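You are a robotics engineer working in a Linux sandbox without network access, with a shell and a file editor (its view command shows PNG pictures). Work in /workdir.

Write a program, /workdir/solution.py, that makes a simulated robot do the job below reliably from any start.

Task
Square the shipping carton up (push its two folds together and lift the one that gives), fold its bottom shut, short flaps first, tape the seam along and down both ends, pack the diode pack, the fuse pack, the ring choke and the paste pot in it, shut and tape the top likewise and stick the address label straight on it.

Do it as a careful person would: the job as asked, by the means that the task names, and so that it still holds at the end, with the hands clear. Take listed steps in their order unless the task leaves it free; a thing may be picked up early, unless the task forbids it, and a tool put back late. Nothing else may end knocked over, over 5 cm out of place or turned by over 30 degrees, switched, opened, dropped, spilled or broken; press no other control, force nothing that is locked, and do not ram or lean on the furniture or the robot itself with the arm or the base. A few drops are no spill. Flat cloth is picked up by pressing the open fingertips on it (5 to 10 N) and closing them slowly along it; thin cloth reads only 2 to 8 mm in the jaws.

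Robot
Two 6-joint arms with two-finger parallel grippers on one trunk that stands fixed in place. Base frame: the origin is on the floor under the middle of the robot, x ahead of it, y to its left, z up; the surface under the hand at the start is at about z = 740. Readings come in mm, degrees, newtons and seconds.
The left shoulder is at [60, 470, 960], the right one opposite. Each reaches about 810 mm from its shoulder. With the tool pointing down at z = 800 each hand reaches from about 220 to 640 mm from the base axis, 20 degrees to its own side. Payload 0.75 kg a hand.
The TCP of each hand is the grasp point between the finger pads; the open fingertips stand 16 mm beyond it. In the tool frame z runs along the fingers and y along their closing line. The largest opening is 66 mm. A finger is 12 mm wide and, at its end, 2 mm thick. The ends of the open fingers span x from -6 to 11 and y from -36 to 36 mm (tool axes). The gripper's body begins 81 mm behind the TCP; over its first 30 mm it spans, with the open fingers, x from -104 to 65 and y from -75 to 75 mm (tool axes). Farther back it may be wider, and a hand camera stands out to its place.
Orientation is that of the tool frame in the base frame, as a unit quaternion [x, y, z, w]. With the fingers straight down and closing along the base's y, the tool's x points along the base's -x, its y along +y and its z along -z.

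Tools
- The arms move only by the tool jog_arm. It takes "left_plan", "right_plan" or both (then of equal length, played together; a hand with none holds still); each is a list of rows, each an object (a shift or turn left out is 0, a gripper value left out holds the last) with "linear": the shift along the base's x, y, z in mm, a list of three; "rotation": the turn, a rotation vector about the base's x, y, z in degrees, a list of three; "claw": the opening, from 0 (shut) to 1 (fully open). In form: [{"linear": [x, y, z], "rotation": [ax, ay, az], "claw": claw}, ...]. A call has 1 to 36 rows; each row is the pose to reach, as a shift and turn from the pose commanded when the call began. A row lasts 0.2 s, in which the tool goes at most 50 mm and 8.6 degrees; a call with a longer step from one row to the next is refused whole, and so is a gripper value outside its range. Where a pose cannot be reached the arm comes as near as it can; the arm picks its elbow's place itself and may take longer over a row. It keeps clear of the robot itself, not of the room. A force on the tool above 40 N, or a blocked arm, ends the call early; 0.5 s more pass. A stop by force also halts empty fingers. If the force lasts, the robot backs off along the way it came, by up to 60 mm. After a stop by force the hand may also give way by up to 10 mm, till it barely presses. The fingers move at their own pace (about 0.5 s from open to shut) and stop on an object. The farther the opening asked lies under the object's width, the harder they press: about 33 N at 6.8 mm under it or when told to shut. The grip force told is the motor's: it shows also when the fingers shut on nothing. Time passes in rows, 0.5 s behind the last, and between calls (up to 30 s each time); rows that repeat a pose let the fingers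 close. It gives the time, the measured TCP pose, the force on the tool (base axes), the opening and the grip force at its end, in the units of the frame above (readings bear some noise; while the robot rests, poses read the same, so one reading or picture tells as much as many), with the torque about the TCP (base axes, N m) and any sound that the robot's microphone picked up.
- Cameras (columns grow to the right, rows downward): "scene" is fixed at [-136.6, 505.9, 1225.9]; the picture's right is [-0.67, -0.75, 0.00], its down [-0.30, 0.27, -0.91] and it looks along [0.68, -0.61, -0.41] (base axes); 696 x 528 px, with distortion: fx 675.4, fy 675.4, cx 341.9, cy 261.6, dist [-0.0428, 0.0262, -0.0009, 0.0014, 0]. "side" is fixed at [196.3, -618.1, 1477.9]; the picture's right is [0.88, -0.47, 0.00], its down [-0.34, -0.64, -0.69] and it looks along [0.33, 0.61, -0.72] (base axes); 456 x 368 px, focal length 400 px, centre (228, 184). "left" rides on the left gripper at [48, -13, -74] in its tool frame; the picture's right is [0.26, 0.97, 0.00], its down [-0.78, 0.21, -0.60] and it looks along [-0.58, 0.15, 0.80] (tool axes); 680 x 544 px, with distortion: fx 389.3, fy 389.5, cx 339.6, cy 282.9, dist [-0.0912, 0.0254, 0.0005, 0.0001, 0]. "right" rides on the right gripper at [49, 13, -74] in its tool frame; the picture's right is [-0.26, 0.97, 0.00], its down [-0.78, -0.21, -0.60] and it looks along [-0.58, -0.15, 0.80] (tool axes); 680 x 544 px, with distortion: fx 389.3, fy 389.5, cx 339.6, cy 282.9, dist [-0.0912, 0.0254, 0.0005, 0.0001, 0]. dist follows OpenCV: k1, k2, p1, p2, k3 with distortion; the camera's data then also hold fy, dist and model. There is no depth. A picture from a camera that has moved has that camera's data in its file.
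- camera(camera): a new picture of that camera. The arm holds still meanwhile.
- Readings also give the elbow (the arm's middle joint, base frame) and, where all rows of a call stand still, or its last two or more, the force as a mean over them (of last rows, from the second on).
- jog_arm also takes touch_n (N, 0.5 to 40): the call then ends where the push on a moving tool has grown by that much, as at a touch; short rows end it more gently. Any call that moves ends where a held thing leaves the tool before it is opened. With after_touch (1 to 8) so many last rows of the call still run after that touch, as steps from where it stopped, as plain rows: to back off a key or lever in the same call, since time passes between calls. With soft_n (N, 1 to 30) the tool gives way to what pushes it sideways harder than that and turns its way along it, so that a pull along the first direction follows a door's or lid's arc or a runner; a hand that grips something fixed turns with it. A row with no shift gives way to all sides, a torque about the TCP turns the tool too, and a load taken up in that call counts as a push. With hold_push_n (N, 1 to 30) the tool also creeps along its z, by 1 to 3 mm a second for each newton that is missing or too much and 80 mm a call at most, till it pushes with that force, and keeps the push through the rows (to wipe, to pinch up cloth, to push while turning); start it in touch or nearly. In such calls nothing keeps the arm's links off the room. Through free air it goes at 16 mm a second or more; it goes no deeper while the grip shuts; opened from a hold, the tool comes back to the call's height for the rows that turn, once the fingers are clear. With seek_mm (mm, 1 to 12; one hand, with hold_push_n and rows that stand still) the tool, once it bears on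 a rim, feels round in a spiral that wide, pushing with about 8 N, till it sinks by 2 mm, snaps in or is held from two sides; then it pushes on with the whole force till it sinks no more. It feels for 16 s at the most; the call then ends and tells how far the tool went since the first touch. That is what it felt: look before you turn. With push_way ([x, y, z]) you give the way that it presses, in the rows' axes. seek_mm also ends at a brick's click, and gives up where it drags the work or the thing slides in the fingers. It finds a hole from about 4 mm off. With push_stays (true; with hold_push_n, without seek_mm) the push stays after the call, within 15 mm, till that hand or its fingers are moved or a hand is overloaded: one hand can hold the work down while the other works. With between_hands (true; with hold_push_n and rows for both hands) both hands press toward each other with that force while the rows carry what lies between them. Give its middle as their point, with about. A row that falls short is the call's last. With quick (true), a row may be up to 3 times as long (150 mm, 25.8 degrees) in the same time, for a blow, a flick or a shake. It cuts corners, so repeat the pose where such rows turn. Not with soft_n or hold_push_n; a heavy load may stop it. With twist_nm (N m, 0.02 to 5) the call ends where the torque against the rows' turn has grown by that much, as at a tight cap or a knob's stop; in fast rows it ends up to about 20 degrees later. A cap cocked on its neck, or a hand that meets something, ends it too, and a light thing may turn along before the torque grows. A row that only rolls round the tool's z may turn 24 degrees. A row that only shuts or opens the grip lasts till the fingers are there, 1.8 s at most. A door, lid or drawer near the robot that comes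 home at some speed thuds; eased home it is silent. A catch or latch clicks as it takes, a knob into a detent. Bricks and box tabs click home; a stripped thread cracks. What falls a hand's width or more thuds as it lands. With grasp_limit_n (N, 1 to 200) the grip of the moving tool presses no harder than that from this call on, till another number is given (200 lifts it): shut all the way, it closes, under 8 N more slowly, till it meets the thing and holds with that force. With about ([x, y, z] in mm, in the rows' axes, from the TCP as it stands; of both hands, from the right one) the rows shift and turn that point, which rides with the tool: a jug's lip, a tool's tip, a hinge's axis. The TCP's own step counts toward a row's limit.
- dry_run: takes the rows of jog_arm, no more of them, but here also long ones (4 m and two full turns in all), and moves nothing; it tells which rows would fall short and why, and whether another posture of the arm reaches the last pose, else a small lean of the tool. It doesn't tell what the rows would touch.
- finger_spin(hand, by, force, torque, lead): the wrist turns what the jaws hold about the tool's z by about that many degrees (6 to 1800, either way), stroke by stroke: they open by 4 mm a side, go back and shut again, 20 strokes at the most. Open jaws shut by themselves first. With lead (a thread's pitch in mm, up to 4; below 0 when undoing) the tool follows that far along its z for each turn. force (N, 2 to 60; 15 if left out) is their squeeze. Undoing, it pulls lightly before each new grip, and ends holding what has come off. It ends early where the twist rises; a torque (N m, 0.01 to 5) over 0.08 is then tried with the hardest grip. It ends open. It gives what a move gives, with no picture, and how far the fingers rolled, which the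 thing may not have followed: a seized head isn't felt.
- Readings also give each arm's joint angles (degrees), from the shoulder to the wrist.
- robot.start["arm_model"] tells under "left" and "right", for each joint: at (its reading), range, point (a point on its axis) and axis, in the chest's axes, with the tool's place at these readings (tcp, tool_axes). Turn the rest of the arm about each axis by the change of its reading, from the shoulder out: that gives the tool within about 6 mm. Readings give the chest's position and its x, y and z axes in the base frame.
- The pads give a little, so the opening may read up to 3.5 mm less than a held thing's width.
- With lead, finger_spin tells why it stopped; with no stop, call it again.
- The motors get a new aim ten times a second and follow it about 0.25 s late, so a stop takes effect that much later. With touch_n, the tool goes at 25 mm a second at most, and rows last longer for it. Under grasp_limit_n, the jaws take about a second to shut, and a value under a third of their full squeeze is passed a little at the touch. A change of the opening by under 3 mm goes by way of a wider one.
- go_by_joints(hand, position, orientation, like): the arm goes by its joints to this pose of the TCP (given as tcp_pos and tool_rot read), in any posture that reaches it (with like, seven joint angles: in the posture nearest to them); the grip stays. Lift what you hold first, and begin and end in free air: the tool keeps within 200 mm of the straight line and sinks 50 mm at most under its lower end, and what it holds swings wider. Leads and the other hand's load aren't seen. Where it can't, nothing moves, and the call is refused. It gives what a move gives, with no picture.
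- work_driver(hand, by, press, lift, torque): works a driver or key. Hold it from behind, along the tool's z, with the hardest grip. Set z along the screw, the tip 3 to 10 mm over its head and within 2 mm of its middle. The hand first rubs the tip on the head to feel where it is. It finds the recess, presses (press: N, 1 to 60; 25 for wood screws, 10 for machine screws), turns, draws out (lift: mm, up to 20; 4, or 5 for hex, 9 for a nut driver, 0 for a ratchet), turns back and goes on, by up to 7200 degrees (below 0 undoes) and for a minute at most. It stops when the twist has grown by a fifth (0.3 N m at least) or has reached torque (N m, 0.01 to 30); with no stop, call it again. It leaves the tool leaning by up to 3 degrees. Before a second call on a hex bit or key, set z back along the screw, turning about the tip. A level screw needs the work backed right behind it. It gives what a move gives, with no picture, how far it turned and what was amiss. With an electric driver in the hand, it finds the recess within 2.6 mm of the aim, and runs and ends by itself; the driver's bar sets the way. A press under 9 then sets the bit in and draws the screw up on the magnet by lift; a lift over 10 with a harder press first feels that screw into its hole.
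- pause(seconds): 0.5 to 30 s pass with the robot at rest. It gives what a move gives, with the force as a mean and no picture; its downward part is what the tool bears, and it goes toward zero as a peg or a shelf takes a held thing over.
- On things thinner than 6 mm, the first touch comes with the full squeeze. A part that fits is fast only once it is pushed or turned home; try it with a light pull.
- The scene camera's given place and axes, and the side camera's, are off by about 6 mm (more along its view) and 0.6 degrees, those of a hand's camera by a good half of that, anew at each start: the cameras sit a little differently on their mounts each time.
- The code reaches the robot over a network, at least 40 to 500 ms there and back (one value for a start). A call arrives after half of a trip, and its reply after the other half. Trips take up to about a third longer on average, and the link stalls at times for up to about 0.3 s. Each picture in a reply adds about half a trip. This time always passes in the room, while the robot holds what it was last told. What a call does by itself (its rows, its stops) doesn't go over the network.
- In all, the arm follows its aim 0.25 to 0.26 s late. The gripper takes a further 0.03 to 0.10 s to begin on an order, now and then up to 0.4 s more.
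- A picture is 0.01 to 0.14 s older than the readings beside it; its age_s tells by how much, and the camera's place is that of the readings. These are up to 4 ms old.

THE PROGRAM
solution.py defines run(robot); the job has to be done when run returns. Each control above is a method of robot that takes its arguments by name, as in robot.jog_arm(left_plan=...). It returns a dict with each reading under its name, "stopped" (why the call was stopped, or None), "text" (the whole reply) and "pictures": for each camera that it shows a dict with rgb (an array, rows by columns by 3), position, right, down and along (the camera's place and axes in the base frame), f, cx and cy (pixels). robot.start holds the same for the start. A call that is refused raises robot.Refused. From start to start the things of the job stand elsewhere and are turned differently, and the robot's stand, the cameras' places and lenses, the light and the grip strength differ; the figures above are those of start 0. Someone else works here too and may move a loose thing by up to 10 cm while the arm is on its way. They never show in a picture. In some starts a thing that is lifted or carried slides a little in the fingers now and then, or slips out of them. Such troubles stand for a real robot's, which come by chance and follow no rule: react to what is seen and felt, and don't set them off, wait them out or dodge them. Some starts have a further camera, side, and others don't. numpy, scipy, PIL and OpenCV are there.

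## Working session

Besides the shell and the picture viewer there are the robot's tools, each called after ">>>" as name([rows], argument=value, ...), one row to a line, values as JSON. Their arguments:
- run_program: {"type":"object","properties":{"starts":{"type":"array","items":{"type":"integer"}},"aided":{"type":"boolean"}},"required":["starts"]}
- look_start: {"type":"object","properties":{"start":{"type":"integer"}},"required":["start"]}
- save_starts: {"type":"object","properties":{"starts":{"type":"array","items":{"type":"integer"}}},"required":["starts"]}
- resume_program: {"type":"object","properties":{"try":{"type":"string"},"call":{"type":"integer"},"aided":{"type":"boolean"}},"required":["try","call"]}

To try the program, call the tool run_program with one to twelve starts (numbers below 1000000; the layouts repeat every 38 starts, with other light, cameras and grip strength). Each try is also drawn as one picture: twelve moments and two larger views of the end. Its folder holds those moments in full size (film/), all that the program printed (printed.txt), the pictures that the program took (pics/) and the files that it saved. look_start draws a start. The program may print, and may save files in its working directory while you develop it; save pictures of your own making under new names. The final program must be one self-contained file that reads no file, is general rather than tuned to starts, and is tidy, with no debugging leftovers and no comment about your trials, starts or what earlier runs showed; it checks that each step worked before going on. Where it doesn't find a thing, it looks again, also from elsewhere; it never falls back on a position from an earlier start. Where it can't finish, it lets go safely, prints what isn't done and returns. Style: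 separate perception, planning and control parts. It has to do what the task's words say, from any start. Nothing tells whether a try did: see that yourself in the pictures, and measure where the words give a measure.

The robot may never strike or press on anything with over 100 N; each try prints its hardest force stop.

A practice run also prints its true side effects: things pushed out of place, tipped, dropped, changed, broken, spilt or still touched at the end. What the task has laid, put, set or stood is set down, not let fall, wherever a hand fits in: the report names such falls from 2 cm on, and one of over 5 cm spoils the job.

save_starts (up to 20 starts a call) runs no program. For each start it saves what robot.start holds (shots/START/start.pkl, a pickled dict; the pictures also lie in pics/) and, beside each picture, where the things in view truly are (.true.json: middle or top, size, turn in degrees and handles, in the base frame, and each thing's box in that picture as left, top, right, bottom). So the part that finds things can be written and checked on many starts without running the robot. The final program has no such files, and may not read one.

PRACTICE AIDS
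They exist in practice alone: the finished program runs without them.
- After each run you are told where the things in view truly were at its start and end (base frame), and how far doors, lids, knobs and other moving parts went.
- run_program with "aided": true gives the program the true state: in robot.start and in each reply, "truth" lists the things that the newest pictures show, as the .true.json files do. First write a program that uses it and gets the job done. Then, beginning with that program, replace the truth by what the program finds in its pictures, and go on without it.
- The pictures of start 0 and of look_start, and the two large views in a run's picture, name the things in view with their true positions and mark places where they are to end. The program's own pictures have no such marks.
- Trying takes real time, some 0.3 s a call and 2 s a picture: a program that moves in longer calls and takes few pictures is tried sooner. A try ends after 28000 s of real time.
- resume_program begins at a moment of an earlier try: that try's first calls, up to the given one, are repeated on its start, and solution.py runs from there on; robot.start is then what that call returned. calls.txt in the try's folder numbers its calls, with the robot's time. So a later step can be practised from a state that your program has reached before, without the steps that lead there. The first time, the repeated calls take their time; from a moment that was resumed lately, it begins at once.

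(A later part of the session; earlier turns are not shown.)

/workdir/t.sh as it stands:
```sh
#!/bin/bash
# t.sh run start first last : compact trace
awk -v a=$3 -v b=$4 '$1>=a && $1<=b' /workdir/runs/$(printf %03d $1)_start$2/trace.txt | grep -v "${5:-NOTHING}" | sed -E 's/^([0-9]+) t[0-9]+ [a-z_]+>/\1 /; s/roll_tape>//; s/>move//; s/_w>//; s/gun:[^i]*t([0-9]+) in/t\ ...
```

>>> run_program(starts=[1,3,8,10,12,15,23,30], aided=true)

```text
start 1: the program ran to its end; ended at 1682 s after 651 calls; force stops 5, the hardest at 40 N; side effects: parcel left top is still touched; parcel right top is still touched; picture: runs/070_start1/film.png
truly, at the start (base frame, mm): shipping carton middle [465.0, -10.0, 742.0], turned -76.0 degrees; diode pack middle [597.0, 307.0, 759.0], turned -83.0 degrees; shipping carton inside top [426.0, -19.0, 813.0], turned -76.0 degrees; fuse pack middle [609.0, 210.0, 760.0], turned -83.0 degrees; ring choke middle [521.0, 300.0, 756.0], turned -83.0 degrees; paste pot middle [533.0, 206.0, 760.0], turned -83.0 degrees; address label middle [331.0, 206.0, 815.0], turned -91.0 degrees; shipping carton left bottom flap middle [383.0, 1.0, 748.0], turned to 0.0 degrees (shut 90.0, open 0.0); shipping carton front bottom flap middle [386.0, -29.0, 742.0], turned to 0.0 degrees (shut 90.0, open 0.0); label feeder middle [357.0, 206.0, 777.0], turned -91.0 degrees; shipping carton back bottom flap middle [419.0, -165.0, 751.0], turned to 0.0 degrees (shut 90.0, open 0.0); shipping carton left wall middle [458.0, 20.0, 748.0], turned to 2.0 degrees (shut 90.0, open 0.0); goods tray middle [565.0, 260.0, 746.0], turned -83.0 degrees; shipping carton right bottom flap middle [430.0, -193.0, 744.0], turned to -0.0 degrees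 (shut 90.0, open 0.0); shipping carton back wall middle [498.0, -146.0, 751.0], turned to 178.0 degrees (shut 90.0, open 0.0); shipping carton right wall middle [505.0, -175.0, 744.0], turned to 2.0 degrees (shut 90.0, open 0.0)
truly, at the end (base frame, mm): shipping carton middle [387.0, -215.0, 787.0], turned 127.0 degrees; diode pack middle [484.0, -183.0, 761.0], turned -144.0 degrees; shipping carton inside top [444.0, -172.0, 748.0], turned 127.0 degrees; fuse pack middle [454.0, -129.0, 761.0], turned -140.0 degrees; ring choke middle [421.0, -212.0, 757.0], turned 134.0 degrees; paste pot middle [385.0, -170.0, 762.0], turned 112.0 degrees; address label middle [331.0, 206.0, 815.0], turned -91.0 degrees; shipping carton right top flap middle [382.0, -89.0, 865.0], turned to 2.4 degrees (shut 90.0, open 0.0); shipping carton left top flap middle [503.0, -250.0, 865.0], turned to 2.4 degrees (shut 90.0, open 0.0); shipping carton right wall middle [381.0, -88.0, 787.0], turned to 87.2 degrees (shut 90.0, open 0.0); shipping carton left wall middle [504.0, -251.0, 787.0], turned to 87.2 degrees (shut 90.0, open 0.0); shipping carton back top flap middle [495.0, -126.0, 869.0], turned to 5.7 degrees (shut 90.0, open 0.0); shipping carton front top flap middle [387.0, -215.0, 869.0], turned to 0.6 degrees (shut 90.0, open 0.0); shipping carton right bottom flap middle [404.0, -115.0, 746.0], turned to 89.7 degrees (shut 90.0, open 0.0); shipping carton left bottom flap middle [481.0, -223.0, 745.0], turned to 89.7 degrees (shut 90.0, open 0.0); shipping carton back wall middle [498.0, -124.0, 788.0], turned to 92.8 degrees (shut 90.0, open 0.0)
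truly, parts that move: shipping carton left bottom flap turns from 90 (shut) to 0 (open) degrees: 0 at the start, 0 to 114.9 on the way, 89.7 at the end; shipping carton front bottom flap turns from 90 (shut) to 0 (open) degrees: 0 at the start, -0.1 to 90.3 on the way, 89.9 at the end; shipping carton back bottom flap turns from 90 (shut) to 0 (open) degrees: 0 at the start, -0.6 to 90.4 on the way, 89.9 at the end; shipping carton left wall turns from 90 (shut) to 0 (open) degrees: 2 at the start, 2 to 92.1 on the way, 87.2 at the end; shipping carton right bottom flap turns from 90 (shut) to 0 (open) degrees: -0 at the start, -0 to 126.1 on the way, 89.7 at the end; shipping carton back wall turns from 90 (shut) to 0 (open) degrees: 178 at the start, 45 to 178 on the way, 92.8 at the end; shipping carton right wall turns from 90 (shut) to 0 (open) degrees: 2 at the start, 2 to 135 on the way, 87.2 at the end; shipping carton right top flap turns from 90 (shut) to 0 (open) degrees: -0 at the start, -0 to 2.5 on the way, 2.4 at the end

start 3: the program ran to its end; ended at 1532 s after 670 calls; force stops 2, the hardest at 46 N; side effects: none; picture: runs/070_start3/film.png
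truly, at the start (base frame, mm): shipping carton middle [477.0, -161.0, 742.0], turned -126.0 degrees; diode pack middle [688.0, 153.0, 759.0], turned 179.0 degrees; shipping carton inside top [445.0, -137.0, 813.0], turned -126.0 degrees; fuse pack middle [591.0, 155.0, 760.0], turned 179.0 degrees; ring choke middle [692.0, 229.0, 756.0], turned 179.0 degrees; paste pot middle [597.0, 231.0, 760.0], turned 179.0 degrees; address label middle [358.0, 162.0, 815.0], turned -108.0 degrees; shipping carton back bottom flap middle [328.0, -225.0, 751.0], turned to 0.0 degrees (shut 90.0, open 0.0); shipping carton back wall middle [394.0, -273.0, 751.0], turned to 178.0 degrees (shut 90.0, open 0.0); shipping carton right bottom flap middle [313.0, -251.0, 744.0], turned to -0.0 degrees (shut 90.0, open 0.0); shipping carton front bottom flap middle [411.0, -112.0, 742.0], turned to 0.0 degrees (shut 90.0, open 0.0); shipping carton left bottom flap middle [432.0, -90.0, 748.0], turned to 0.0 degrees (shut 90.0, open 0.0); shipping carton left wall middle [495.0, -136.0, 748.0], turned to 2.0 degrees (shut 90.0, open 0.0); shipping carton back top flap middle [459.0, -321.0, 751.0], turned to 0.0 degrees (shut 90.0, open 0.0); shipping carton front top flap middle [542.0, -209.0, 742.0], turned to 0.0 degrees (shut 90.0, open 0.0); shipping carton left top flap middle [557.0, -182.0, 748.0], turned to 0.0 degrees (shut 90.0, open 0.0)
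truly, at the end (base frame, mm): shipping carton middle [420.0, -131.0, 787.0], turned 90.0 degrees; diode pack middle [521.0, -152.0, 760.0], turned -178.0 degrees; shipping carton inside top [492.0, -132.0, 748.0], turned 90.0 degrees; fuse pack middle [528.0, -91.0, 762.0], turned 172.0 degrees; ring choke middle [445.0, -148.0, 757.0], turned -47.0 degrees; paste pot middle [448.0, -95.0, 762.0], turned -2.0 degrees; address label middle [369.0, 233.0, 815.0], turned -110.0 degrees; shipping carton front top flap middle [420.0, -131.0, 869.0], turned to -0.3 degrees (shut 90.0, open 0.0); shipping carton left top flap middle [491.0, -210.0, 858.0], turned to 34.7 degrees (shut 90.0, open 0.0); shipping carton right top flap middle [493.0, -27.0, 865.0], turned to 1.4 degrees (shut 90.0, open 0.0); shipping carton back top flap middle [561.0, -125.0, 869.0], turned to 5.1 degrees (shut 90.0, open 0.0); shipping carton left wall middle [492.0, -230.0, 787.0], turned to 87.2 degrees (shut 90.0, open 0.0); label feeder middle [393.0, 225.0, 777.0], turned -110.0 degrees; shipping carton right wall middle [493.0, -26.0, 787.0], turned to 87.2 degrees (shut 90.0, open 0.0); shipping carton front bottom flap middle [456.0, -131.0, 742.0], turned to 90.0 degrees (shut 90.0, open 0.0); shipping carton left bottom flap middle [490.0, -195.0, 745.0], turned to 89.7 degrees (shut 90.0, open 0.0)
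truly, parts that move: shipping carton back bottom flap turns from 90 (shut) to 0 (open) degrees: 0 at the start, -4.4 to 90.5 on the way, 90 at the end; shipping carton back wall turns from 90 (shut) to 0 (open) degrees: 178 at the start, 45 to 178 on the way, 92.8 at the end; shipping carton right bottom flap turns from 90 (shut) to 0 (open) degrees: -0 at the start, -0 to 124.7 on the way, 89.7 at the end; shipping carton front bottom flap turns from 90 (shut) to 0 (open) degrees: 0 at the start, -3.4 to 90.3 on the way, 90 at the end; shipping carton left bottom flap turns from 90 (shut) to 0 (open) degrees: 0 at the start, 0 to 126.1 on the way, 89.7 at the end; shipping carton left wall turns from 90 (shut) to 0 (open) degrees: 2 at the start, 2 to 135 on the way, 87.2 at the end; shipping carton back top flap turns from 90 (shut) to 0 (open) degrees: 0 at the start, -0.5 to 16.4 on the way, 5.1 at the end; shipping carton front top flap turns from 90 (shut) to 0 (open) degrees: 0 at the start, -3 to 5.8 on the way, -0.3 at the end

start 8: the program ran to its end; ended at 1611 s after 677 calls; force stops 5, the hardest at 40 N; side effects: parcel left top is still touched; picture: runs/070_start8/film.png
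truly, at the start (base frame, mm): shipping carton middle [478.0, -12.0, 742.0], turned -83.0 degrees; diode pack middle [597.0, 344.0, 759.0], turned -81.0 degrees; shipping carton inside top [438.0, -17.0, 813.0], turned -83.0 degrees; fuse pack middle [612.0, 248.0, 760.0], turned -81.0 degrees; ring choke middle [522.0, 335.0, 756.0], turned -81.0 degrees; paste pot middle [536.0, 241.0, 760.0], turned -81.0 degrees; address label middle [356.0, 237.0, 815.0], turned -88.0 degrees; shipping carton left bottom flap middle [397.0, 8.0, 748.0], turned to 0.0 degrees (shut 90.0, open 0.0); shipping carton front bottom flap middle [397.0, -23.0, 742.0], turned to 0.0 degrees (shut 90.0, open 0.0); label feeder middle [382.0, 238.0, 777.0], turned -88.0 degrees; shipping carton back bottom flap middle [415.0, -162.0, 751.0], turned to 0.0 degrees (shut 90.0, open 0.0); shipping carton left wall middle [474.0, 18.0, 748.0], turned to 2.0 degrees (shut 90.0, open 0.0); shipping carton right bottom flap middle [423.0, -191.0, 744.0], turned to -0.0 degrees (shut 90.0, open 0.0); goods tray middle [566.0, 296.0, 746.0], turned -81.0 degrees; shipping carton back wall middle [496.0, -151.0, 751.0], turned to 178.0 degrees (shut 90.0, open 0.0); shipping carton right wall middle [500.0, -181.0, 744.0], turned to 2.0 degrees (shut 90.0, open 0.0)
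truly, at the end (base frame, mm): shipping carton middle [386.0, -212.0, 787.0], turned 128.0 degrees; diode pack middle [476.0, -171.0, 761.0], turned 30.0 degrees; shipping carton inside top [443.0, -168.0, 748.0], turned 128.0 degrees; fuse pack middle [446.0, -117.0, 762.0], turned 27.0 degrees; ring choke middle [418.0, -213.0, 757.0], turned 173.0 degrees; paste pot middle [383.0, -167.0, 762.0], turned 171.0 degrees; address label middle [356.0, 237.0, 815.0], turned -88.0 degrees; shipping carton right top flap middle [379.0, -86.0, 865.0], turned to 1.5 degrees (shut 90.0, open 0.0); shipping carton left top flap middle [502.0, -245.0, 865.0], turned to 2.7 degrees (shut 90.0, open 0.0); shipping carton right wall middle [379.0, -85.0, 787.0], turned to 87.2 degrees (shut 90.0, open 0.0); shipping carton left wall middle [503.0, -246.0, 787.0], turned to 87.2 degrees (shut 90.0, open 0.0); shipping carton back top flap middle [493.0, -122.0, 869.0], turned to 5.8 degrees (shut 90.0, open 0.0); shipping carton front top flap middle [386.0, -212.0, 869.0], turned to 0.4 degrees (shut 90.0, open 0.0); shipping carton right bottom flap middle [402.0, -112.0, 746.0], turned to 89.7 degrees (shut 90.0, open 0.0); shipping carton left bottom flap middle [480.0, -219.0, 746.0], turned to 89.7 degrees (shut 90.0, open 0.0); shipping carton back wall middle [496.0, -119.0, 788.0], turned to 92.8 degrees (shut 90.0, open 0.0)
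truly, parts that move: shipping carton left bottom flap turns from 90 (shut) to 0 (open) degrees: 0 at the start, 0 to 126 on the way, 89.7 at the end; shipping carton front bottom flap turns from 90 (shut) to 0 (open) degrees: 0 at the start, -3.7 to 90.4 on the way, 89.9 at the end; shipping carton back bottom flap turns from 90 (shut) to 0 (open) degrees: 0 at the start, -4.3 to 90.6 on the way, 89.9 at the end; shipping carton left wall turns from 90 (shut) to 0 (open) degrees: 2 at the start, 2 to 135 on the way, 87.2 at the end; shipping carton right bottom flap turns from 90 (shut) to 0 (open) degrees: -0 at the start, -0.3 to 125.3 on the way, 89.7 at the end; shipping carton back wall turns from 90 (shut) to 0 (open) degrees: 178 at the start, 45 to 178 on the way, 92.8 at the end; shipping carton right wall turns from 90 (shut) to 0 (open) degrees: 2 at the start, 2 to 135 on the way, 87.2 at the end; shipping carton left top flap turns from 90 (shut) to 0 (open) degrees: 0 at the start, -0.1 to 2.8 on the way, 2.7 at the end

start 10: the program ran to its end; ended at 1290 s after 525 calls; force stops 0; side effects: none; picture: runs/070_start10/film.png
truly, at the start (base frame, mm): shipping carton middle [518.0, -53.0, 742.0], turned -160.0 degrees; diode pack middle [608.0, 257.0, 759.0], turned -90.0 degrees; shipping carton inside top [505.0, -15.0, 813.0], turned -160.0 degrees; fuse pack middle [608.0, 160.0, 760.0], turned -90.0 degrees; ring choke middle [532.0, 260.0, 756.0], turned -90.0 degrees; paste pot middle [532.0, 165.0, 760.0], turned -90.0 degrees; address label middle [361.0, 234.0, 815.0], turned -76.0 degrees; label feeder middle [386.0, 240.0, 777.0], turned -76.0 degrees; goods tray middle [570.0, 215.0, 746.0], turned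 -90.0 degrees; shipping carton back bottom flap middle [359.0, -24.0, 751.0], turned to 0.0 degrees (shut 90.0, open 0.0); shipping carton right bottom flap middle [332.0, -38.0, 744.0], turned to -0.0 degrees (shut 90.0, open 0.0); shipping carton front bottom flap middle [490.0, 24.0, 742.0], turned to 0.0 degrees (shut 90.0, open 0.0); shipping carton right wall middle [358.0, -111.0, 744.0], turned to 2.0 degrees (shut 90.0, open 0.0); shipping carton back wall middle [387.0, -101.0, 751.0], turned to 178.0 degrees (shut 90.0, open 0.0); shipping carton left bottom flap middle [520.0, 30.0, 748.0], turned to 0.0 degrees (shut 90.0, open 0.0); shipping carton right top flap middle [385.0, -184.0, 744.0], turned to -0.0 degrees (shut 90.0, open 0.0)
truly, at the end (base frame, mm): shipping carton middle [408.0, -303.0, 787.0], turned 171.0 degrees; diode pack middle [343.0, -58.0, 754.0], turned -62.0 degrees; shipping carton inside top [420.0, -232.0, 748.0], turned 171.0 degrees; fuse pack middle [608.0, 160.0, 760.0], turned -90.0 degrees; ring choke middle [532.0, 260.0, 756.0], turned -90.0 degrees; paste pot middle [532.0, 165.0, 760.0], turned -90.0 degrees; address label middle [361.0, 234.0, 815.0], turned -76.0 degrees; shipping carton back top flap middle [425.0, -162.0, 869.0], turned to 3.3 degrees (shut 90.0, open 0.0); shipping carton right top flap middle [317.0, -216.0, 865.0], turned to 1.2 degrees (shut 90.0, open 0.0); shipping carton back wall middle [426.0, -160.0, 788.0], turned to 92.6 degrees (shut 90.0, open 0.0); shipping carton right wall middle [316.0, -215.0, 787.0], turned to 87.4 degrees (shut 90.0, open 0.0); shipping carton back bottom flap middle [420.0, -196.0, 742.0], turned to 89.9 degrees (shut 90.0, open 0.0); shipping carton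 left top flap middle [518.0, -248.0, 865.0], turned to -0.0 degrees (shut 90.0, open 0.0); shipping carton front top flap middle [408.0, -303.0, 869.0], turned to 0.1 degrees (shut 90.0, open 0.0); shipping carton right bottom flap middle [352.0, -220.0, 746.0], turned to 89.7 degrees (shut 90.0, open 0.0); shipping carton left wall middle [518.0, -248.0, 787.0], turned to 87.4 degrees (shut 90.0, open 0.0)
truly, parts that move: shipping carton back bottom flap turns from 90 (shut) to 0 (open) degrees: 0 at the start, -1.4 to 90.5 on the way, 89.9 at the end; shipping carton right bottom flap turns from 90 (shut) to 0 (open) degrees: -0 at the start, -0 to 126 on the way, 89.7 at the end; shipping carton front bottom flap turns from 90 (shut) to 0 (open) degrees: 0 at the start, -0.4 to 90.3 on the way, 90 at the end; shipping carton right wall turns from 90 (shut) to 0 (open) degrees: 2 at the start, 2 to 135 on the way, 87.4 at the end; shipping carton back wall turns from 90 (shut) to 0 (open) degrees: 178 at the start, 45 to 178 on the way, 92.6 at the end; shipping carton left bottom flap turns from 90 (shut) to 0 (open) degrees: 0 at the start, 0 to 111.5 on the way, 89.7 at the end; shipping carton right top flap turns from 90 (shut) to 0 (open) degrees: -0 at the start, -0.1 to 1.2 on the way, 1.2 at the end; shipping carton back top flap turns from 90 (shut) to 0 (open) degrees: 0 at the start, 0 to 14.9 on the way, 3.3 at the end

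start 12: the program ran to its end; ended at 2041 s after 827 calls; force stops 0; side effects: none; picture: runs/070_start12/film.png
truly, at the start (base frame, mm): shipping carton middle [466.0, -124.0, 742.0], turned -104.0 degrees; diode pack middle [608.0, 157.0, 759.0], turned -90.0 degrees; shipping carton inside top [427.0, -115.0, 813.0], turned -104.0 degrees; fuse pack middle [608.0, 60.0, 760.0], turned -90.0 degrees; ring choke middle [532.0, 160.0, 756.0], turned -90.0 degrees; paste pot middle [532.0, 65.0, 760.0], turned -90.0 degrees; address label middle [337.0, 132.0, 815.0], turned -88.0 degrees; shipping carton back bottom flap middle [354.0, -241.0, 751.0], turned to 0.0 degrees (shut 90.0, open 0.0); shipping carton front bottom flap middle [387.0, -105.0, 742.0], turned to 0.0 degrees (shut 90.0, open 0.0); shipping carton left bottom flap middle [398.0, -76.0, 748.0], turned to 0.0 degrees (shut 90.0, open 0.0); shipping carton right bottom flap middle [351.0, -271.0, 744.0], turned to -0.0 degrees (shut 90.0, open 0.0); shipping carton back wall middle [433.0, -260.0, 751.0], turned to 178.0 degrees (shut 90.0, open 0.0); shipping carton left wall middle [473.0, -95.0, 748.0], turned to 2.0 degrees (shut 90.0, open 0.0); shipping carton right wall middle [426.0, -289.0, 744.0], turned to 2.0 degrees (shut 90.0, open 0.0); label feeder middle [363.0, 133.0, 777.0], turned -88.0 degrees; shipping carton back top flap middle [512.0, -279.0, 751.0], turned to 0.0 degrees (shut 90.0, open 0.0)
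truly, at the end (base frame, mm): shipping carton middle [407.0, -154.0, 787.0], turned 177.0 degrees; diode pack middle [433.0, -61.0, 760.0], turned -90.0 degrees; shipping carton inside top [410.0, -83.0, 748.0], turned 177.0 degrees; fuse pack middle [381.0, -47.0, 761.0], turned 90.0 degrees; ring choke middle [426.0, -126.0, 757.0], turned -164.0 degrees; paste pot middle [369.0, -125.0, 762.0], turned 125.0 degrees; address label middle [407.0, -63.0, 835.0], turned -92.0 degrees; shipping carton front top flap middle [408.0, -119.0, 833.0], turned to 90.2 degrees (shut 90.0, open 0.0); label feeder middle [349.0, 136.0, 777.0], turned -89.0 degrees; shipping carton right top flap middle [341.0, -78.0, 829.0], turned to 89.8 degrees (shut 90.0, open 0.0); shipping carton left top flap middle [473.0, -87.0, 829.0], turned to 89.8 degrees (shut 90.0, open 0.0); shipping carton right wall middle [305.0, -78.0, 787.0], turned to 87.4 degrees (shut 90.0, open 0.0); shipping carton front bottom flap middle [408.0, -119.0, 742.0], turned to 90.0 degrees (shut 90.0, open 0.0); shipping carton back top flap middle [405.0, -46.0, 833.0], turned to 90.2 degrees (shut 90.0, open 0.0); red tape gun middle [539.0, -570.0, 769.0], turned 20.0 degrees; shipping carton left wall middle [508.0, -87.0, 787.0], turned to 87.4 degrees (shut 90.0, open 0.0)
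truly, parts that move: shipping carton back bottom flap turns from 90 (shut) to 0 (open) degrees: 0 at the start, -0.1 to 90.4 on the way, 90 at the end; shipping carton front bottom flap turns from 90 (shut) to 0 (open) degrees: 0 at the start, -0.2 to 90.4 on the way, 90 at the end; shipping carton left bottom flap turns from 90 (shut) to 0 (open) degrees: 0 at the start, 0 to 110.8 on the way, 89.7 at the end; shipping carton right bottom flap turns from 90 (shut) to 0 (open) degrees: -0 at the start, -0 to 126 on the way, 89.7 at the end; shipping carton back wall turns from 90 (shut) to 0 (open) degrees: 178 at the start, 45 to 178 on the way, 92.6 at the end; shipping carton left wall turns from 90 (shut) to 0 (open) degrees: 2 at the start, 2 to 92 on the way, 87.4 at the end; shipping carton right wall turns from 90 (shut) to 0 (open) degrees: 2 at the start, 2 to 135 on the way, 87.4 at the end; shipping carton back top flap turns from 90 (shut) to 0 (open) degrees: 0 at the start, -0.5 to 90.7 on the way, 90.2 at the end

start 15: the program ran to its end; ended at 2313 s after 1028 calls; force stops 0; side effects: none; picture: runs/070_start15/film.png
truly, at the start (base frame, mm): diode pack middle [632.0, 81.0, 759.0], turned -160.0 degrees; shipping carton inside top [373.0, -203.0, 813.0], turned -96.0 degrees; fuse pack middle [541.0, 48.0, 760.0], turned -160.0 degrees; ring choke middle [610.0, 154.0, 756.0], turned -160.0 degrees; paste pot middle [520.0, 122.0, 760.0], turned -160.0 degrees; address label middle [331.0, -1.0, 815.0], turned -107.0 degrees; shipping carton left wall middle [415.0, -177.0, 748.0], turned to 2.0 degrees (shut 90.0, open 0.0); shipping carton back wall middle [397.0, -346.0, 751.0], turned to 178.0 degrees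 (shut 90.0, open 0.0); shipping carton left top flap middle [492.0, -185.0, 748.0], turned to 0.0 degrees (shut 90.0, open 0.0); shipping carton left bottom flap middle [338.0, -169.0, 748.0], turned to 0.0 degrees (shut 90.0, open 0.0); shipping carton front top flap middle [493.0, -215.0, 742.0], turned to 0.0 degrees (shut 90.0, open 0.0); shipping carton front bottom flap middle [331.0, -198.0, 742.0], turned to 0.0 degrees (shut 90.0, open 0.0); shipping carton back top flap middle [478.0, -354.0, 751.0], turned to 0.0 degrees (shut 90.0, open 0.0); shipping carton back bottom flap middle [316.0, -338.0, 751.0], turned to 0.0 degrees (shut 90.0, open 0.0); shipping carton right wall middle [394.0, -376.0, 744.0], turned to 2.0 degrees (shut 90.0, open 0.0); shipping carton right top flap middle [471.0, -384.0, 744.0], turned to -0.0 degrees (shut 90.0, open 0.0)
truly, at the end (base frame, mm): shipping carton middle [377.0, -244.0, 787.0], turned 178.0 degrees; diode pack middle [401.0, -149.0, 760.0], turned -100.0 degrees; shipping carton inside top [379.0, -172.0, 748.0], turned 178.0 degrees; fuse pack middle [343.0, -134.0, 762.0], turned -99.0 degrees; ring choke middle [396.0, -215.0, 757.0], turned 58.0 degrees; paste pot middle [339.0, -215.0, 762.0], turned -71.0 degrees; address label middle [378.0, -150.0, 835.0], turned -90.0 degrees; label feeder middle [301.0, 26.0, 777.0], turned -125.0 degrees; shipping carton back top flap middle [375.0, -136.0, 833.0], turned to 90.1 degrees (shut 90.0, open 0.0); shipping carton right top flap middle [311.0, -169.0, 829.0], turned to 89.8 degrees (shut 90.0, open 0.0); shipping carton back wall middle [376.0, -100.0, 787.0], turned to 92.2 degrees (shut 90.0, open 0.0); shipping carton front top flap middle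 [378.0, -208.0, 833.0], turned to 90.2 degrees (shut 90.0, open 0.0); shipping carton right wall middle [275.0, -169.0, 787.0], turned to 87.8 degrees (shut 90.0, open 0.0); shipping carton back bottom flap middle [375.0, -136.0, 742.0], turned to 90.0 degrees (shut 90.0, open 0.0); shipping carton left top flap middle [443.0, -175.0, 829.0], turned to 89.8 degrees (shut 90.0, open 0.0); shipping carton left wall middle [479.0, -175.0, 787.0], turned to 87.8 degrees (shut 90.0, open 0.0)
truly, parts that move: shipping carton left wall turns from 90 (shut) to 0 (open) degrees: 2 at the start, 2 to 92 on the way, 87.8 at the end; shipping carton back wall turns from 90 (shut) to 0 (open) degrees: 178 at the start, 45 to 178 on the way, 92.2 at the end; shipping carton left top flap turns from 90 (shut) to 0 (open) degrees: 0 at the start, 0 to 131.5 on the way, 89.8 at the end; shipping carton left bottom flap turns from 90 (shut) to 0 (open) degrees: 0 at the start, 0 to 125 on the way, 89.7 at the end; shipping carton front top flap turns from 90 (shut) to 0 (open) degrees: 0 at the start, -3.4 to 90.4 on the way, 90.2 at the end; shipping carton front bottom flap turns from 90 (shut) to 0 (open) degrees: 0 at the start, -0.9 to 90.3 on the way, 90 at the end; shipping carton back top flap turns from 90 (shut) to 0 (open) degrees: 0 at the start, -0.1 to 90.4 on the way, 90.1 at the end; shipping carton back bottom flap turns from 90 (shut) to 0 (open) degrees: 0 at the start, -0.6 to 90.5 on the way, 90 at the end

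start 23: the program ran to its end; ended at 1611 s after 676 calls; force stops 5, the hardest at 40 N; side effects: parcel right top is still touched; parcel left top is still touched; picture: runs/070_start23/film.png
truly, at the start (base frame, mm): shipping carton middle [488.0, -82.0, 742.0], turned -78.0 degrees; diode pack middle [605.0, 228.0, 759.0], turned -2.0 degrees; shipping carton inside top [449.0, -90.0, 813.0], turned -78.0 degrees; fuse pack middle [702.0, 225.0, 760.0], turned -2.0 degrees; ring choke middle [600.0, 152.0, 756.0], turned -2.0 degrees; paste pot middle [695.0, 149.0, 760.0], turned -2.0 degrees; address label middle [397.0, 135.0, 815.0], turned -95.0 degrees; shipping carton left bottom flap middle [406.0, -68.0, 748.0], turned to 0.0 degrees (shut 90.0, open 0.0); shipping carton front bottom flap middle [408.0, -99.0, 742.0], turned to 0.0 degrees (shut 90.0, open 0.0); label feeder middle [423.0, 133.0, 777.0], turned -95.0 degrees; shipping carton left wall middle [481.0, -52.0, 748.0], turned to 2.0 degrees (shut 90.0, open 0.0); shipping carton back bottom flap middle [437.0, -236.0, 751.0], turned to 0.0 degrees (shut 90.0, open 0.0); shipping carton right bottom flap middle [447.0, -264.0, 744.0], turned to -0.0 degrees (shut 90.0, open 0.0); shipping carton left top flap middle [557.0, -36.0, 748.0], turned to 0.0 degrees (shut 90.0, open 0.0); shipping carton back wall middle [517.0, -219.0, 751.0], turned to 178.0 degrees (shut 90.0, open 0.0); shipping carton front top flap middle [567.0, -65.0, 742.0], turned to 0.0 degrees (shut 90.0, open 0.0)
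truly, at the end (base frame, mm): shipping carton middle [450.0, -164.0, 787.0], turned 112.0 degrees; diode pack middle [546.0, -147.0, 760.0], turned -156.0 degrees; shipping carton inside top [517.0, -137.0, 748.0], turned 112.0 degrees; fuse pack middle [533.0, -88.0, 762.0], turned -160.0 degrees; ring choke middle [487.0, -170.0, 757.0], turned 135.0 degrees; paste pot middle [459.0, -121.0, 762.0], turned 123.0 degrees; address label middle [392.0, 229.0, 815.0], turned -96.0 degrees; shipping carton right top flap middle [478.0, -41.0, 865.0], turned to 2.5 degrees (shut 90.0, open 0.0); shipping carton left top flap middle [553.0, -227.0, 865.0], turned to 2.5 degrees (shut 90.0, open 0.0); shipping carton right wall middle [477.0, -39.0, 787.0], turned to 87.2 degrees (shut 90.0, open 0.0); shipping carton left wall middle [554.0, -228.0, 787.0], turned to 87.2 degrees (shut 90.0, open 0.0); shipping carton front top flap middle [450.0, -164.0, 869.0], turned to -0.3 degrees (shut 90.0, open 0.0); shipping carton back top flap middle [578.0, -105.0, 869.0], turned to 4.3 degrees (shut 90.0, open 0.0); shipping carton back wall middle [581.0, -104.0, 788.0], turned to 92.8 degrees (shut 90.0, open 0.0); shipping carton left bottom flap middle [539.0, -196.0, 746.0], turned to 89.7 degrees (shut 90.0, open 0.0); shipping carton back bottom flap middle [548.0, -117.0, 742.0], turned to 89.9 degrees (shut 90.0, open 0.0)
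truly, parts that move: shipping carton left bottom flap turns from 90 (shut) to 0 (open) degrees: 0 at the start, 0 to 125 on the way, 89.7 at the end; shipping carton front bottom flap turns from 90 (shut) to 0 (open) degrees: 0 at the start, -0.6 to 90.4 on the way, 89.9 at the end; shipping carton left wall turns from 90 (shut) to 0 (open) degrees: 2 at the start, 2 to 92.1 on the way, 87.2 at the end; shipping carton back bottom flap turns from 90 (shut) to 0 (open) degrees: 0 at the start, 0 to 90.6 on the way, 89.9 at the end; shipping carton right bottom flap turns from 90 (shut) to 0 (open) degrees: -0 at the start, -0 to 126 on the way, 89.7 at the end; shipping carton left top flap turns from 90 (shut) to 0 (open) degrees: 0 at the start, 0 to 2.7 on the way, 2.5 at the end; shipping carton back wall turns from 90 (shut) to 0 (open) degrees: 178 at the start, 45 to 178 on the way, 92.8 at the end; shipping carton front top flap turns from 90 (shut) to 0 (open) degrees: 0 at the start, -1.5 to 5.1 on the way, -0.3 at the end

start 30: the program ran to its end; ended at 1725 s after 707 calls; force stops 0; side effects: none; picture: runs/070_start30/film.png
truly, at the start (base frame, mm): shipping carton middle [393.0, -150.0, 742.0], turned -76.0 degrees; diode pack middle [541.0, 217.0, 759.0], turned -8.0 degrees; shipping carton inside top [355.0, -160.0, 813.0], turned -76.0 degrees; fuse pack middle [637.0, 204.0, 760.0], turned -8.0 degrees; ring choke middle [527.0, 143.0, 756.0], turned -8.0 degrees; paste pot middle [621.0, 129.0, 760.0], turned -8.0 degrees; address label middle [340.0, 132.0, 815.0], turned -114.0 degrees; shipping carton left bottom flap middle [311.0, -140.0, 748.0], turned to 0.0 degrees (shut 90.0, open 0.0); shipping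 carton front bottom flap middle [315.0, -170.0, 742.0], turned to 0.0 degrees (shut 90.0, open 0.0); shipping carton left wall middle [386.0, -121.0, 748.0], turned to 2.0 degrees (shut 90.0, open 0.0); label feeder middle [364.0, 121.0, 777.0], turned -114.0 degrees; shipping carton left top flap middle [461.0, -102.0, 748.0], turned to 0.0 degrees (shut 90.0, open 0.0); shipping carton front top flap middle [472.0, -130.0, 742.0], turned to 0.0 degrees (shut 90.0, open 0.0); shipping carton back bottom flap middle [350.0, -306.0, 751.0], turned to 0.0 degrees (shut 90.0, open 0.0); shipping carton back wall middle [428.0, -286.0, 751.0], turned to 178.0 degrees (shut 90.0, open 0.0); shipping carton right bottom flap middle [361.0, -334.0, 744.0], turned to -0.0 degrees (shut 90.0, open 0.0)
truly, at the end (base frame, mm): shipping carton middle [509.0, -291.0, 787.0], turned -179.0 degrees; diode pack middle [533.0, -192.0, 761.0], turned -89.0 degrees; shipping carton inside top [508.0, -219.0, 748.0], turned -179.0 degrees; fuse pack middle [401.0, -19.0, 755.0], turned -56.0 degrees; ring choke middle [529.0, 145.0, 756.0], turned -9.0 degrees; paste pot middle [622.0, 129.0, 760.0], turned -9.0 degrees; address label middle [380.0, 222.0, 815.0], turned -117.0 degrees; shipping carton back top flap middle [501.0, -152.0, 868.0], turned to 7.4 degrees (shut 90.0, open 0.0); shipping carton right top flap middle [404.0, -220.0, 865.0], turned to 1.2 degrees (shut 90.0, open 0.0); shipping carton back wall middle [501.0, -147.0, 787.0], turned to 92.7 degrees (shut 90.0, open 0.0); shipping carton right wall middle [403.0, -220.0, 787.0], turned to 87.3 degrees (shut 90.0, open 0.0); shipping carton right bottom flap middle [438.0, -218.0, 746.0], turned to 89.7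 degrees (shut 90.0, open 0.0); shipping carton back bottom flap middle [501.0, -183.0, 742.0], turned to 90.0 degrees (shut 90.0, open 0.0); shipping carton front top flap middle [509.0, -291.0, 869.0], turned to -0.4 degrees (shut 90.0, open 0.0); shipping carton left top flap middle [607.0, -218.0, 865.0], turned to -0.1 degrees (shut 90.0, open 0.0); shipping carton front bottom flap middle [508.0, -255.0, 742.0], turned to 90.1 degrees (shut 90.0, open 0.0)
truly, parts that move: shipping carton left bottom flap turns from 90 (shut) to 0 (open) degrees: 0 at the start, 0 to 115.1 on the way, 89.7 at the end; shipping carton front bottom flap turns from 90 (shut) to 0 (open) degrees: 0 at the start, -0.6 to 90.4 on the way, 90.1 at the end; shipping carton left wall turns from 90 (shut) to 0 (open) degrees: 2 at the start, 2 to 92.1 on the way, 87.3 at the end; shipping carton left top flap turns from 90 (shut) to 0 (open) degrees: 0 at the start, -0.8 to 0.4 on the way, -0.1 at the end; shipping carton front top flap turns from 90 (shut) to 0 (open) degrees: 0 at the start, -0.9 to 2.7 on the way, -0.4 at the end; shipping carton back bottom flap turns from 90 (shut) to 0 (open) degrees: 0 at the start, -0.1 to 90.4 on the way, 90 at the end; shipping carton back wall turns from 90 (shut) to 0 (open) degrees: 178 at the start, 45 to 178 on the way, 92.7 at the end; shipping carton right bottom flap turns from 90 (shut) to 0 (open) degrees: -0 at the start, -0 to 126 on the way, 89.7 at the end
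```

```bash
cd /workdir; for n in 1 3 8 10 12 15 23 30; do echo "#### $n"; grep -v "  see \|^== [0-9]" runs/070_start$n/out.txt | cut -c1-170 | grep -v "  dra[gw] \|  carry "; done
```

```text
#### 1
236 !! ['heard: rip, rip']
242 !! ['heard: rip, rip']
243 !! ['heard: rip, rip']
254 !! ['heard: rip, snap']
TROUBLE the fuse pack was not found @ 385 pack>fetch_good>find_good>find>_t
TROUBLE the fuse pack was not found @ 402 pack>fetch_good>find_good>find>_t
526 !! ['stopped in row 4 (left hand): the force on the tool passed its limit at 40 N (the readings are from after the stop); the commanded pose is now the measured one']
TROUBLE stopped in row 4 (left hand): the force on the tool passed its limit at 40 N (the readings are from after the stop); the commanded pose is now the measured one @ 
562 !! ['stopped in row 4 (left hand): the force on the tool passed its limit at 40 N (the readings are from after the stop); the commanded pose is now the measured one']
TROUBLE stopped in row 4 (left hand): the force on the tool passed its limit at 40 N (the readings are from after the stop); the commanded pose is now the measured one @ 
584 !! ['stopped in row 4 (left hand): the force on the tool passed its limit at 40 N (the readings are from after the stop); the commanded pose is now the measured one']
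TROUBLE stopped in row 4 (left hand): the force on the tool passed its limit at 40 N (the readings are from after the stop); the commanded pose is now the measured one @ 
619 !! ['stopped in row 4 (left hand): the force on the tool passed its limit at 40 N (the readings are from after the stop); the commanded pose is now the measured one']
TROUBLE stopped in row 4 (left hand): the force on the tool passed its limit at 40 N (the readings are from after the stop); the commanded pose is now the measured one @ 
651 !! ['stopped in row 4 (left hand): the force on the tool passed its limit at 40 N (the readings are from after the stop); the commanded pose is now the measured one']
TROUBLE stopped in row 4 (left hand): the force on the tool passed its limit at 40 N (the readings are from after the stop); the commanded pose is now the measured one @ 
651 FAILED ("Trouble(Stopped('stopped in row 4 (left hand): the force on the tool passed its limit at 40 N (the readings are from after the stop); the commanded pose is n
== end call 651 t1682 real 2315 cpu 138
#### 3
247 !! ['heard: rip, rip']
253 !! ['heard: rip, rip']
254 !! ['heard: rip, rip']
266 !! ['heard: snap']
523 !! ['stopped in row 4 (left hand): the force on the tool passed its limit at 40 N (the readings are from after the stop); the commanded pose is now the measured one']
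TROUBLE stopped in row 4 (left hand): the force on the tool passed its limit at 40 N (the readings are from after the stop); the commanded pose is now the measured one @ 
557 !! ['stopped in row 4 (right hand): the arm was blocked; the commanded pose is now the measured one']
TROUBLE stopped in row 4 (right hand): the arm was blocked; the commanded pose is now the measured one @ 557 fold_short_flaps>move>_t
589 !! ['stopped in row 3 (right hand): the force on the tool passed its limit at 46 N (the readings are from after the stop); the commanded pose is now the measured one'
TROUBLE stopped in row 3 (right hand): the force on the tool passed its limit at 46 N (the readings are from after the stop); the commanded pose is now the measured one @
TROUBLE a short flap sprang back @ 632 fold_short_flaps>_t
TROUBLE a short flap sprang back @ 670 fold_short_flaps>_t
670 FAILED ("Trouble(Trouble('a short flap sprang back'))", ['attempt'])
== end call 670 t0 real 2149 cpu 146
#### 8
TROUBLE a short flap sprang back @ 144 fold_short_flaps>_t
TROUBLE a short flap sprang back @ 169 fold_short_flaps>_t
289 !! ['heard: rip, rip']
298 !! ['heard: rip, rip']
299 !! ['heard: rip, rip']
311 !! ['heard: snap']
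539 !! ['stopped in row 4 (left hand): the force on the tool passed its limit at 40 N (the readings are from after the stop); the commanded pose is now the measured one']
TROUBLE stopped in row 4 (left hand): the force on the tool passed its limit at 40 N (the readings are from after the stop); the commanded pose is now the measured one @ 
574 !! ['stopped in row 4 (left hand): the force on the tool passed its limit at 40 N (the readings are from after the stop); the commanded pose is now the measured one']
TROUBLE stopped in row 4 (left hand): the force on the tool passed its limit at 40 N (the readings are from after the stop); the commanded pose is now the measured one @ 
606 !! ['stopped in row 3 (left hand): the force on the tool passed its limit at 40 N (the readings are from after the stop); the commanded pose is now the measured one']
TROUBLE stopped in row 3 (left hand): the force on the tool passed its limit at 40 N (the readings are from after the stop); the commanded pose is now the measured one @ 
644 !! ['stopped in row 4 (left hand): the force on the tool passed its limit at 40 N (the readings are from after the stop); the commanded pose is now the measured one']
TROUBLE stopped in row 4 (left hand): the force on the tool passed its limit at 40 N (the readings are from after the stop); the commanded pose is now the measured one @ 
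677 !! ['stopped in row 4 (left hand): the force on the tool passed its limit at 40 N (the readings are from after the stop); the commanded pose is now the measured one']
TROUBLE stopped in row 4 (left hand): the force on the tool passed its limit at 40 N (the readings are from after the stop); the commanded pose is now the measured one @ 
677 FAILED ("Trouble(Stopped('stopped in row 4 (left hand): the force on the tool passed its limit at 40 N (the readings are from after the stop); the commanded pose is n
== end call 677 t1611 real 2286 cpu 155
#### 10
TROUBLE a short flap sprang back @ 161 fold_short_flaps>_t
TROUBLE the carton is not where it was seen @ 245 tape>shut_seam>confirm_carton>_t
341 !! ['heard: rip, rip']
347 !! ['heard: rip, rip']
348 !! ['heard: rip, rip']
361 !! ['heard: snap']
TROUBLE the diode pack was not found @ 457 pack>fetch_good>find_good>find>_t
TROUBLE the diode pack was not found @ 474 pack>fetch_good>find_good>find>_t
TROUBLE the diode pack was not found @ 491 pack>fetch_good>find_good>find>_t
TROUBLE the diode pack was not found @ 508 pack>fetch_good>find_good>find>_t
TROUBLE the diode pack was not found @ 525 pack>fetch_good>find_good>find>_t
525 FAILED ("Trouble(Trouble('the diode pack was not found'))", ['attempt'])
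== end call 525 t0 real 1796 cpu 99
#### 12
267 !! ['heard: rip, rip']
268 !! ['heard: rip, rip']
TROUBLE the tape does not take on the near end @ 280 tape>roll_tape>lay_near_end>_t
283 !! ['heard: snap']
335 !! ['heard: rip, rip']
336 !! ['heard: rip, rip']
348 !! ['heard: snap']
TROUBLE the diode pack is not where it was seen @ 434 pack>fetch_good>take>confirm>_t
TROUBLE the diode pack is not where it was seen @ 458 pack>fetch_good>take>confirm>_t
TROUBLE the ring choke is not where it was seen @ 539 pack>fetch_good>take>confirm>_t
706 !! ['heard: rip, rip']
712 !! ['heard: rip, rip']
713 !! ['heard: rip, rip']
725 !! ['heard: snap, rip']
727 !! ['heard: snap']
== end call 827 t2041 real 2852 cpu 128
#### 15
TROUBLE a long flap does not go down @ 207 fold_long_flaps>fold_long_flap>_t
TROUBLE the tape does not take on the far end @ 289 tape>roll_tape>_t
361 !! ['heard: rip, rip']
367 !! ['heard: rip, rip']
368 !! ['heard: rip, rip']
380 !! ['heard: snap']
TROUBLE the fuse pack was not found @ 516 pack>fetch_good>find_good>find>_t
TROUBLE the paste pot is not where it was seen @ 630 pack>fetch_good>take>confirm>_t
TROUBLE the paste pot is not where it was seen @ 641 pack>fetch_good>take>confirm>_t
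TROUBLE a short flap sprang back @ 698 fold_short_flaps>_t
TROUBLE a short flap sprang back @ 723 fold_short_flaps>_t
849 !! ['heard: rip, rip']
854 !! ['heard: rip, rip']
855 !! ['heard: rip, rip']
864 !! ['heard: rip, snap, rip']
866 !! ['heard: snap']
TROUBLE the label feeder is not back in its place @ 988 restore_feeder>_t
TROUBLE the label feeder is not back in its place @ 998 restore_feeder>_t
TROUBLE the label feeder is not back in its place @ 1008 restore_feeder>_t
TROUBLE the label feeder is not back in its place @ 1018 restore_feeder>_t
TROUBLE the label feeder is not back in its place @ 1028 restore_feeder>_t
1028 FAILED ("Trouble(Trouble('the label feeder is not back in its place'))", ['attempt'])
== end call 1028 t0 real 3202 cpu 151
#### 23
TROUBLE a short flap sprang back @ 170 fold_short_flaps>_t
284 !! ['heard: rip, rip']
285 !! ['heard: rip, rip']
295 !! ['heard: rip, snap']
TROUBLE the paste pot is not where it was seen @ 483 pack>fetch_good>take>confirm>_t
550 !! ['stopped in row 4 (left hand): the force on the tool passed its limit at 40 N (the readings are from after the stop); the commanded pose is now the measured one']
TROUBLE stopped in row 4 (left hand): the force on the tool passed its limit at 40 N (the readings are from after the stop); the commanded pose is now the measured one @ 
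582 !! ['stopped in row 4 (left hand): the force on the tool passed its limit at 40 N (the readings are from after the stop); the commanded pose is now the measured one']
TROUBLE stopped in row 4 (left hand): the force on the tool passed its limit at 40 N (the readings are from after the stop); the commanded pose is now the measured one @ 
619 !! ['stopped in row 4 (left hand): the force on the tool passed its limit at 40 N (the readings are from after the stop); the commanded pose is now the measured one']
TROUBLE stopped in row 4 (left hand): the force on the tool passed its limit at 40 N (the readings are from after the stop); the commanded pose is now the measured one @ 
654 !! ['stopped in row 4 (left hand): the force on the tool passed its limit at 40 N (the readings are from after the stop); the commanded pose is now the measured one']
TROUBLE stopped in row 4 (left hand): the force on the tool passed its limit at 40 N (the readings are from after the stop); the commanded pose is now the measured one @ 
676 !! ['stopped in row 4 (left hand): the force on the tool passed its limit at 40 N (the readings are from after the stop); the commanded pose is now the measured one']
TROUBLE stopped in row 4 (left hand): the force on the tool passed its limit at 40 N (the readings are from after the stop); the commanded pose is now the measured one @ 
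676 FAILED ("Trouble(Stopped('stopped in row 4 (left hand): the force on the tool passed its limit at 40 N (the readings are from after the stop); the commanded pose is n
== end call 676 t1611 real 2194 cpu 134
#### 30
TROUBLE a short flap sprang back @ 164 fold_short_flaps>_t
TROUBLE the tape does not take on the far end @ 322 tape>roll_tape>_t
TROUBLE the tape does not take on the far end @ 407 tape>roll_tape>_t
409 !! ['heard: snap']
480 !! ['heard: rip, rip']
485 !! ['heard: rip, rip, rip']
486 !! ['heard: rip, rip, rip']
500 !! ['heard: snap']
547 !! ['heard: thud']
TROUBLE the fuse pack was not found @ 639 pack>fetch_good>find_good>find>_t
TROUBLE the fuse pack was not found @ 656 pack>fetch_good>find_good>find>_t
TROUBLE the fuse pack was not found @ 673 pack>fetch_good>find_good>find>_t
TROUBLE the fuse pack was not found @ 690 pack>fetch_good>find_good>find>_t
TROUBLE the fuse pack was not found @ 707 pack>fetch_good>find_good>find>_t
707 FAILED ("Trouble(Trouble('the fuse pack was not found'))", ['attempt'])
== end call 707 t0 real 2467 cpu 114
```

```bash
cd /workdir && grep -A7 "^== 14" runs/070_start1/out.txt | cut -c1-200; ./t.sh 70 1 515 527 | cut -c1-210; echo; grep -A5 "^== 14" runs/070_start12/out.txt | cut -c1-200; grep fold_short runs/070_start12/trace.txt | grep -v "look\|draw" | tail -10 | cut -c1-210
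```

```text
== 14 folding the short top flaps call 503 t0 real 1822
503   draw [ 430. -144.] -55
517   see mine[ 371 -185  791]y-55 sk90 up[ 0  0 11  2] -> mine[ 378 -189  791]y-52 sk90 up[ 0  0 11  2] | true btf=6 c[ 377 -192  787]y126t90
526 !! ['stopped in row 4 (left hand): the force on the tool passed its limit at 40 N (the readings are from after the stop); the commanded pose is now the measured one']
TROUBLE stopped in row 4 (left hand): the force on the tool passed its limit at 40 N (the readings are from after the stop); the commanded pose is now the measured one @ 526 fold_short_flaps>move>_t
537   see mine[ 378 -189  791]y-52 sk90 up[ 0  0 11  2] -> mine[ 385 -194  791]y-47 sk90 up[ 0  0 11 -2] | true btf=6 c[ 386 -198  787]y132t90
537   draw [ 430. -144.] -55
551   see mine[ 371 -185  791]y-55 sk90 up[ 0  0 11 -2] -> mine[ 373 -187  791]y-53 sk90 up[ 0  0 11 -2] | true btf=6 c[ 372 -191  787]y126t90
516 bring>see>see_carton>look>travel |r [292 -267 1054] e[2 0 1] F[5 6 3] g66.0/0 btf=6 c[377 -192 787]y126t90 
518 approach>travel |l [342 -26 920] e[0 0 -1] F[0 -2 4] g0.0/25 btf=6 c[377 -192 787]y126t90 
519 approach>travel |r [525 -258 924] e[3 0 -1] F[-16 -4 -4] g0.2/26 btf=6 c[377 -192 787]y126t90 
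522 approach |l [357 -45 882] e[1 0 -1] F[-6 10 1] g0.0/25 |r [513 -245 880] e[0 1 -3] F[4 2 3] g0.2/26 btf=6 c[377 -192 787]y126t90 
523 approach>settle |r [512 -246 882] e[0 0 -1] F[14 5 -3] g0.2/25 btf=6 c[377 -192 787]y126t90 
524 move |l [370 -60 883] e[1 0 0] F[-6 12 0] g0.0/25 |r [500 -230 884] e[0 0 1] F[18 7 -1] g0.2/26 btf=6 c[377 -192 787]y126t90 
525 move |l [380 -80 880] e[-6 2 2] F[-17 28 7] g0.0/26 |r [506 -244 884] e[21 -36 5] F[23 -5 2] g0.2/26 btf=6 ltf=3 rtf=2 c[385 -209 787]y126t90 
526 move |l [380 -90 867] e[0 0 0] F[6 -11 1] g0.0/26 |r [511 -253 884] e[0 0 0] F[-9 -3 -1] g0.2/26 btf=6 ltf=2 rtf=2 c[390 -218 787]y127t90 
527 withdraw>stay |r [511 -253 884] e[0 0 0] F[-6 -2 -2] g0.2/26 btf=6 ltf=2 rtf=2 c[390 -218 787]y127t90 

== 14 folding the short top flaps call 595 t0 real 2060
595   draw [ 404. -168.] -45
608   see mine[ 353 -219  789]y-45 sk90 up[0 0 5 2] -> mine[ 356 -220  789]y-45 sk90 up[0 0 5 2] | true  c[ 358 -220  787]y136t90
629   see mine[ 356 -220  789]y-45 sk90 up[73 73  0  0] -> mine[ 359 -220  789]y-43 sk90 up[92 62  0  0] | true ltf=76 rtf=85 c[ 363 -221  787]y137t90
== 15 folding the long top flaps call 629 t0 real 2176
629   draw [ 408. -120.] 0
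615 t1553 fold_short_flaps>approach>settle |r [496 -259 882] e[-1 -1 2] F[-4 0 2] g0.0/20  c[ 358 -220  787]y136t90 
616 t1554 fold_short_flaps>approach>settle |r [496 -260 880] e[0 -2 -1] F[-12 -3  0] g0.0/19  c[ 358 -220  787]y136t90 
617 t1556 fold_short_flaps>move |l [330 -95 881] e[-1 0 0] F[-5 13 2] g0.0/19 |r [483 -245 879] e[0 -1 -2] F[16 5 -1] g0.0/20 rtf=3 c[ 358 -220  787]y136t90 
618 t1557 fold_short_flaps>move |l [348 -114 875] e[-2 0 -1] F[-7 16 2] g0.0/19 |r [470 -235 877] e[ 6 -10  0] F[19 2 0] g0.0/19 ltf=16 rtf=30 c[ 360 -222  787]y136t90 
619 t1559 fold_short_flaps>move |l [362 -126 858] e[-2 1 -1] F[-8 17 2] g0.0/19 |r [452 -219 862] e[4 -9 3] F[7 -1 5] g0.0/20 ltf=49 rtf=58 c[ 360 -222  787]y136t90 
620 t1560 fold_short_flaps>move |l [370 -135 839] e[-1 -1 4] F[-8 14 8] g0.0/19 |r [444 -210 837] e[3 -6 1] F[3 -2 8] g0.0/19 ltf=83 rtf=82 c[ 360 -222  787]y136t90 
621 t1562 fold_short_flaps>move |l [368 -132 811] e[1 0 1] F[0 -2 7] g0.0/18 |r [447 -208 814] e[3 -2 2] F[2 3 7] g0.0/19 ltf=115 rtf=113 c[ 360 -222  787]y136t90 
622 t1564 fold_short_flaps>move |l [367 -128 811] e[8 -4 16] F[10 -18  3] g0.0/19 |r [450 -209 804] e[-2 5 8] F[-19 -5 14] g0.0/19 ltf=127 rtf=115 c[ 362 -221  787]y137t90 
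624 t1579 fold_short_flaps>move |l [365 -127 855] e[1 1 -4] F[ 7 -16 -5] g0.0/19 |r [448 -211 857] e[0 -1 -2] F[1 1 -7] g0.0/19 ltf=76 rtf=85 c[ 363 -221  787]y137t90 
625 t1581 fold_short_flaps>leave>move |l [338 -101 902] e[1 0 -3] F[ 6 -14 -3] g0.0/18 |r [467 -228 912] e[1 0 -2] F[-1 0 -5] g0.0/19 ltf=76 rtf=85 c[ 363 -221  787]y137t90 
```

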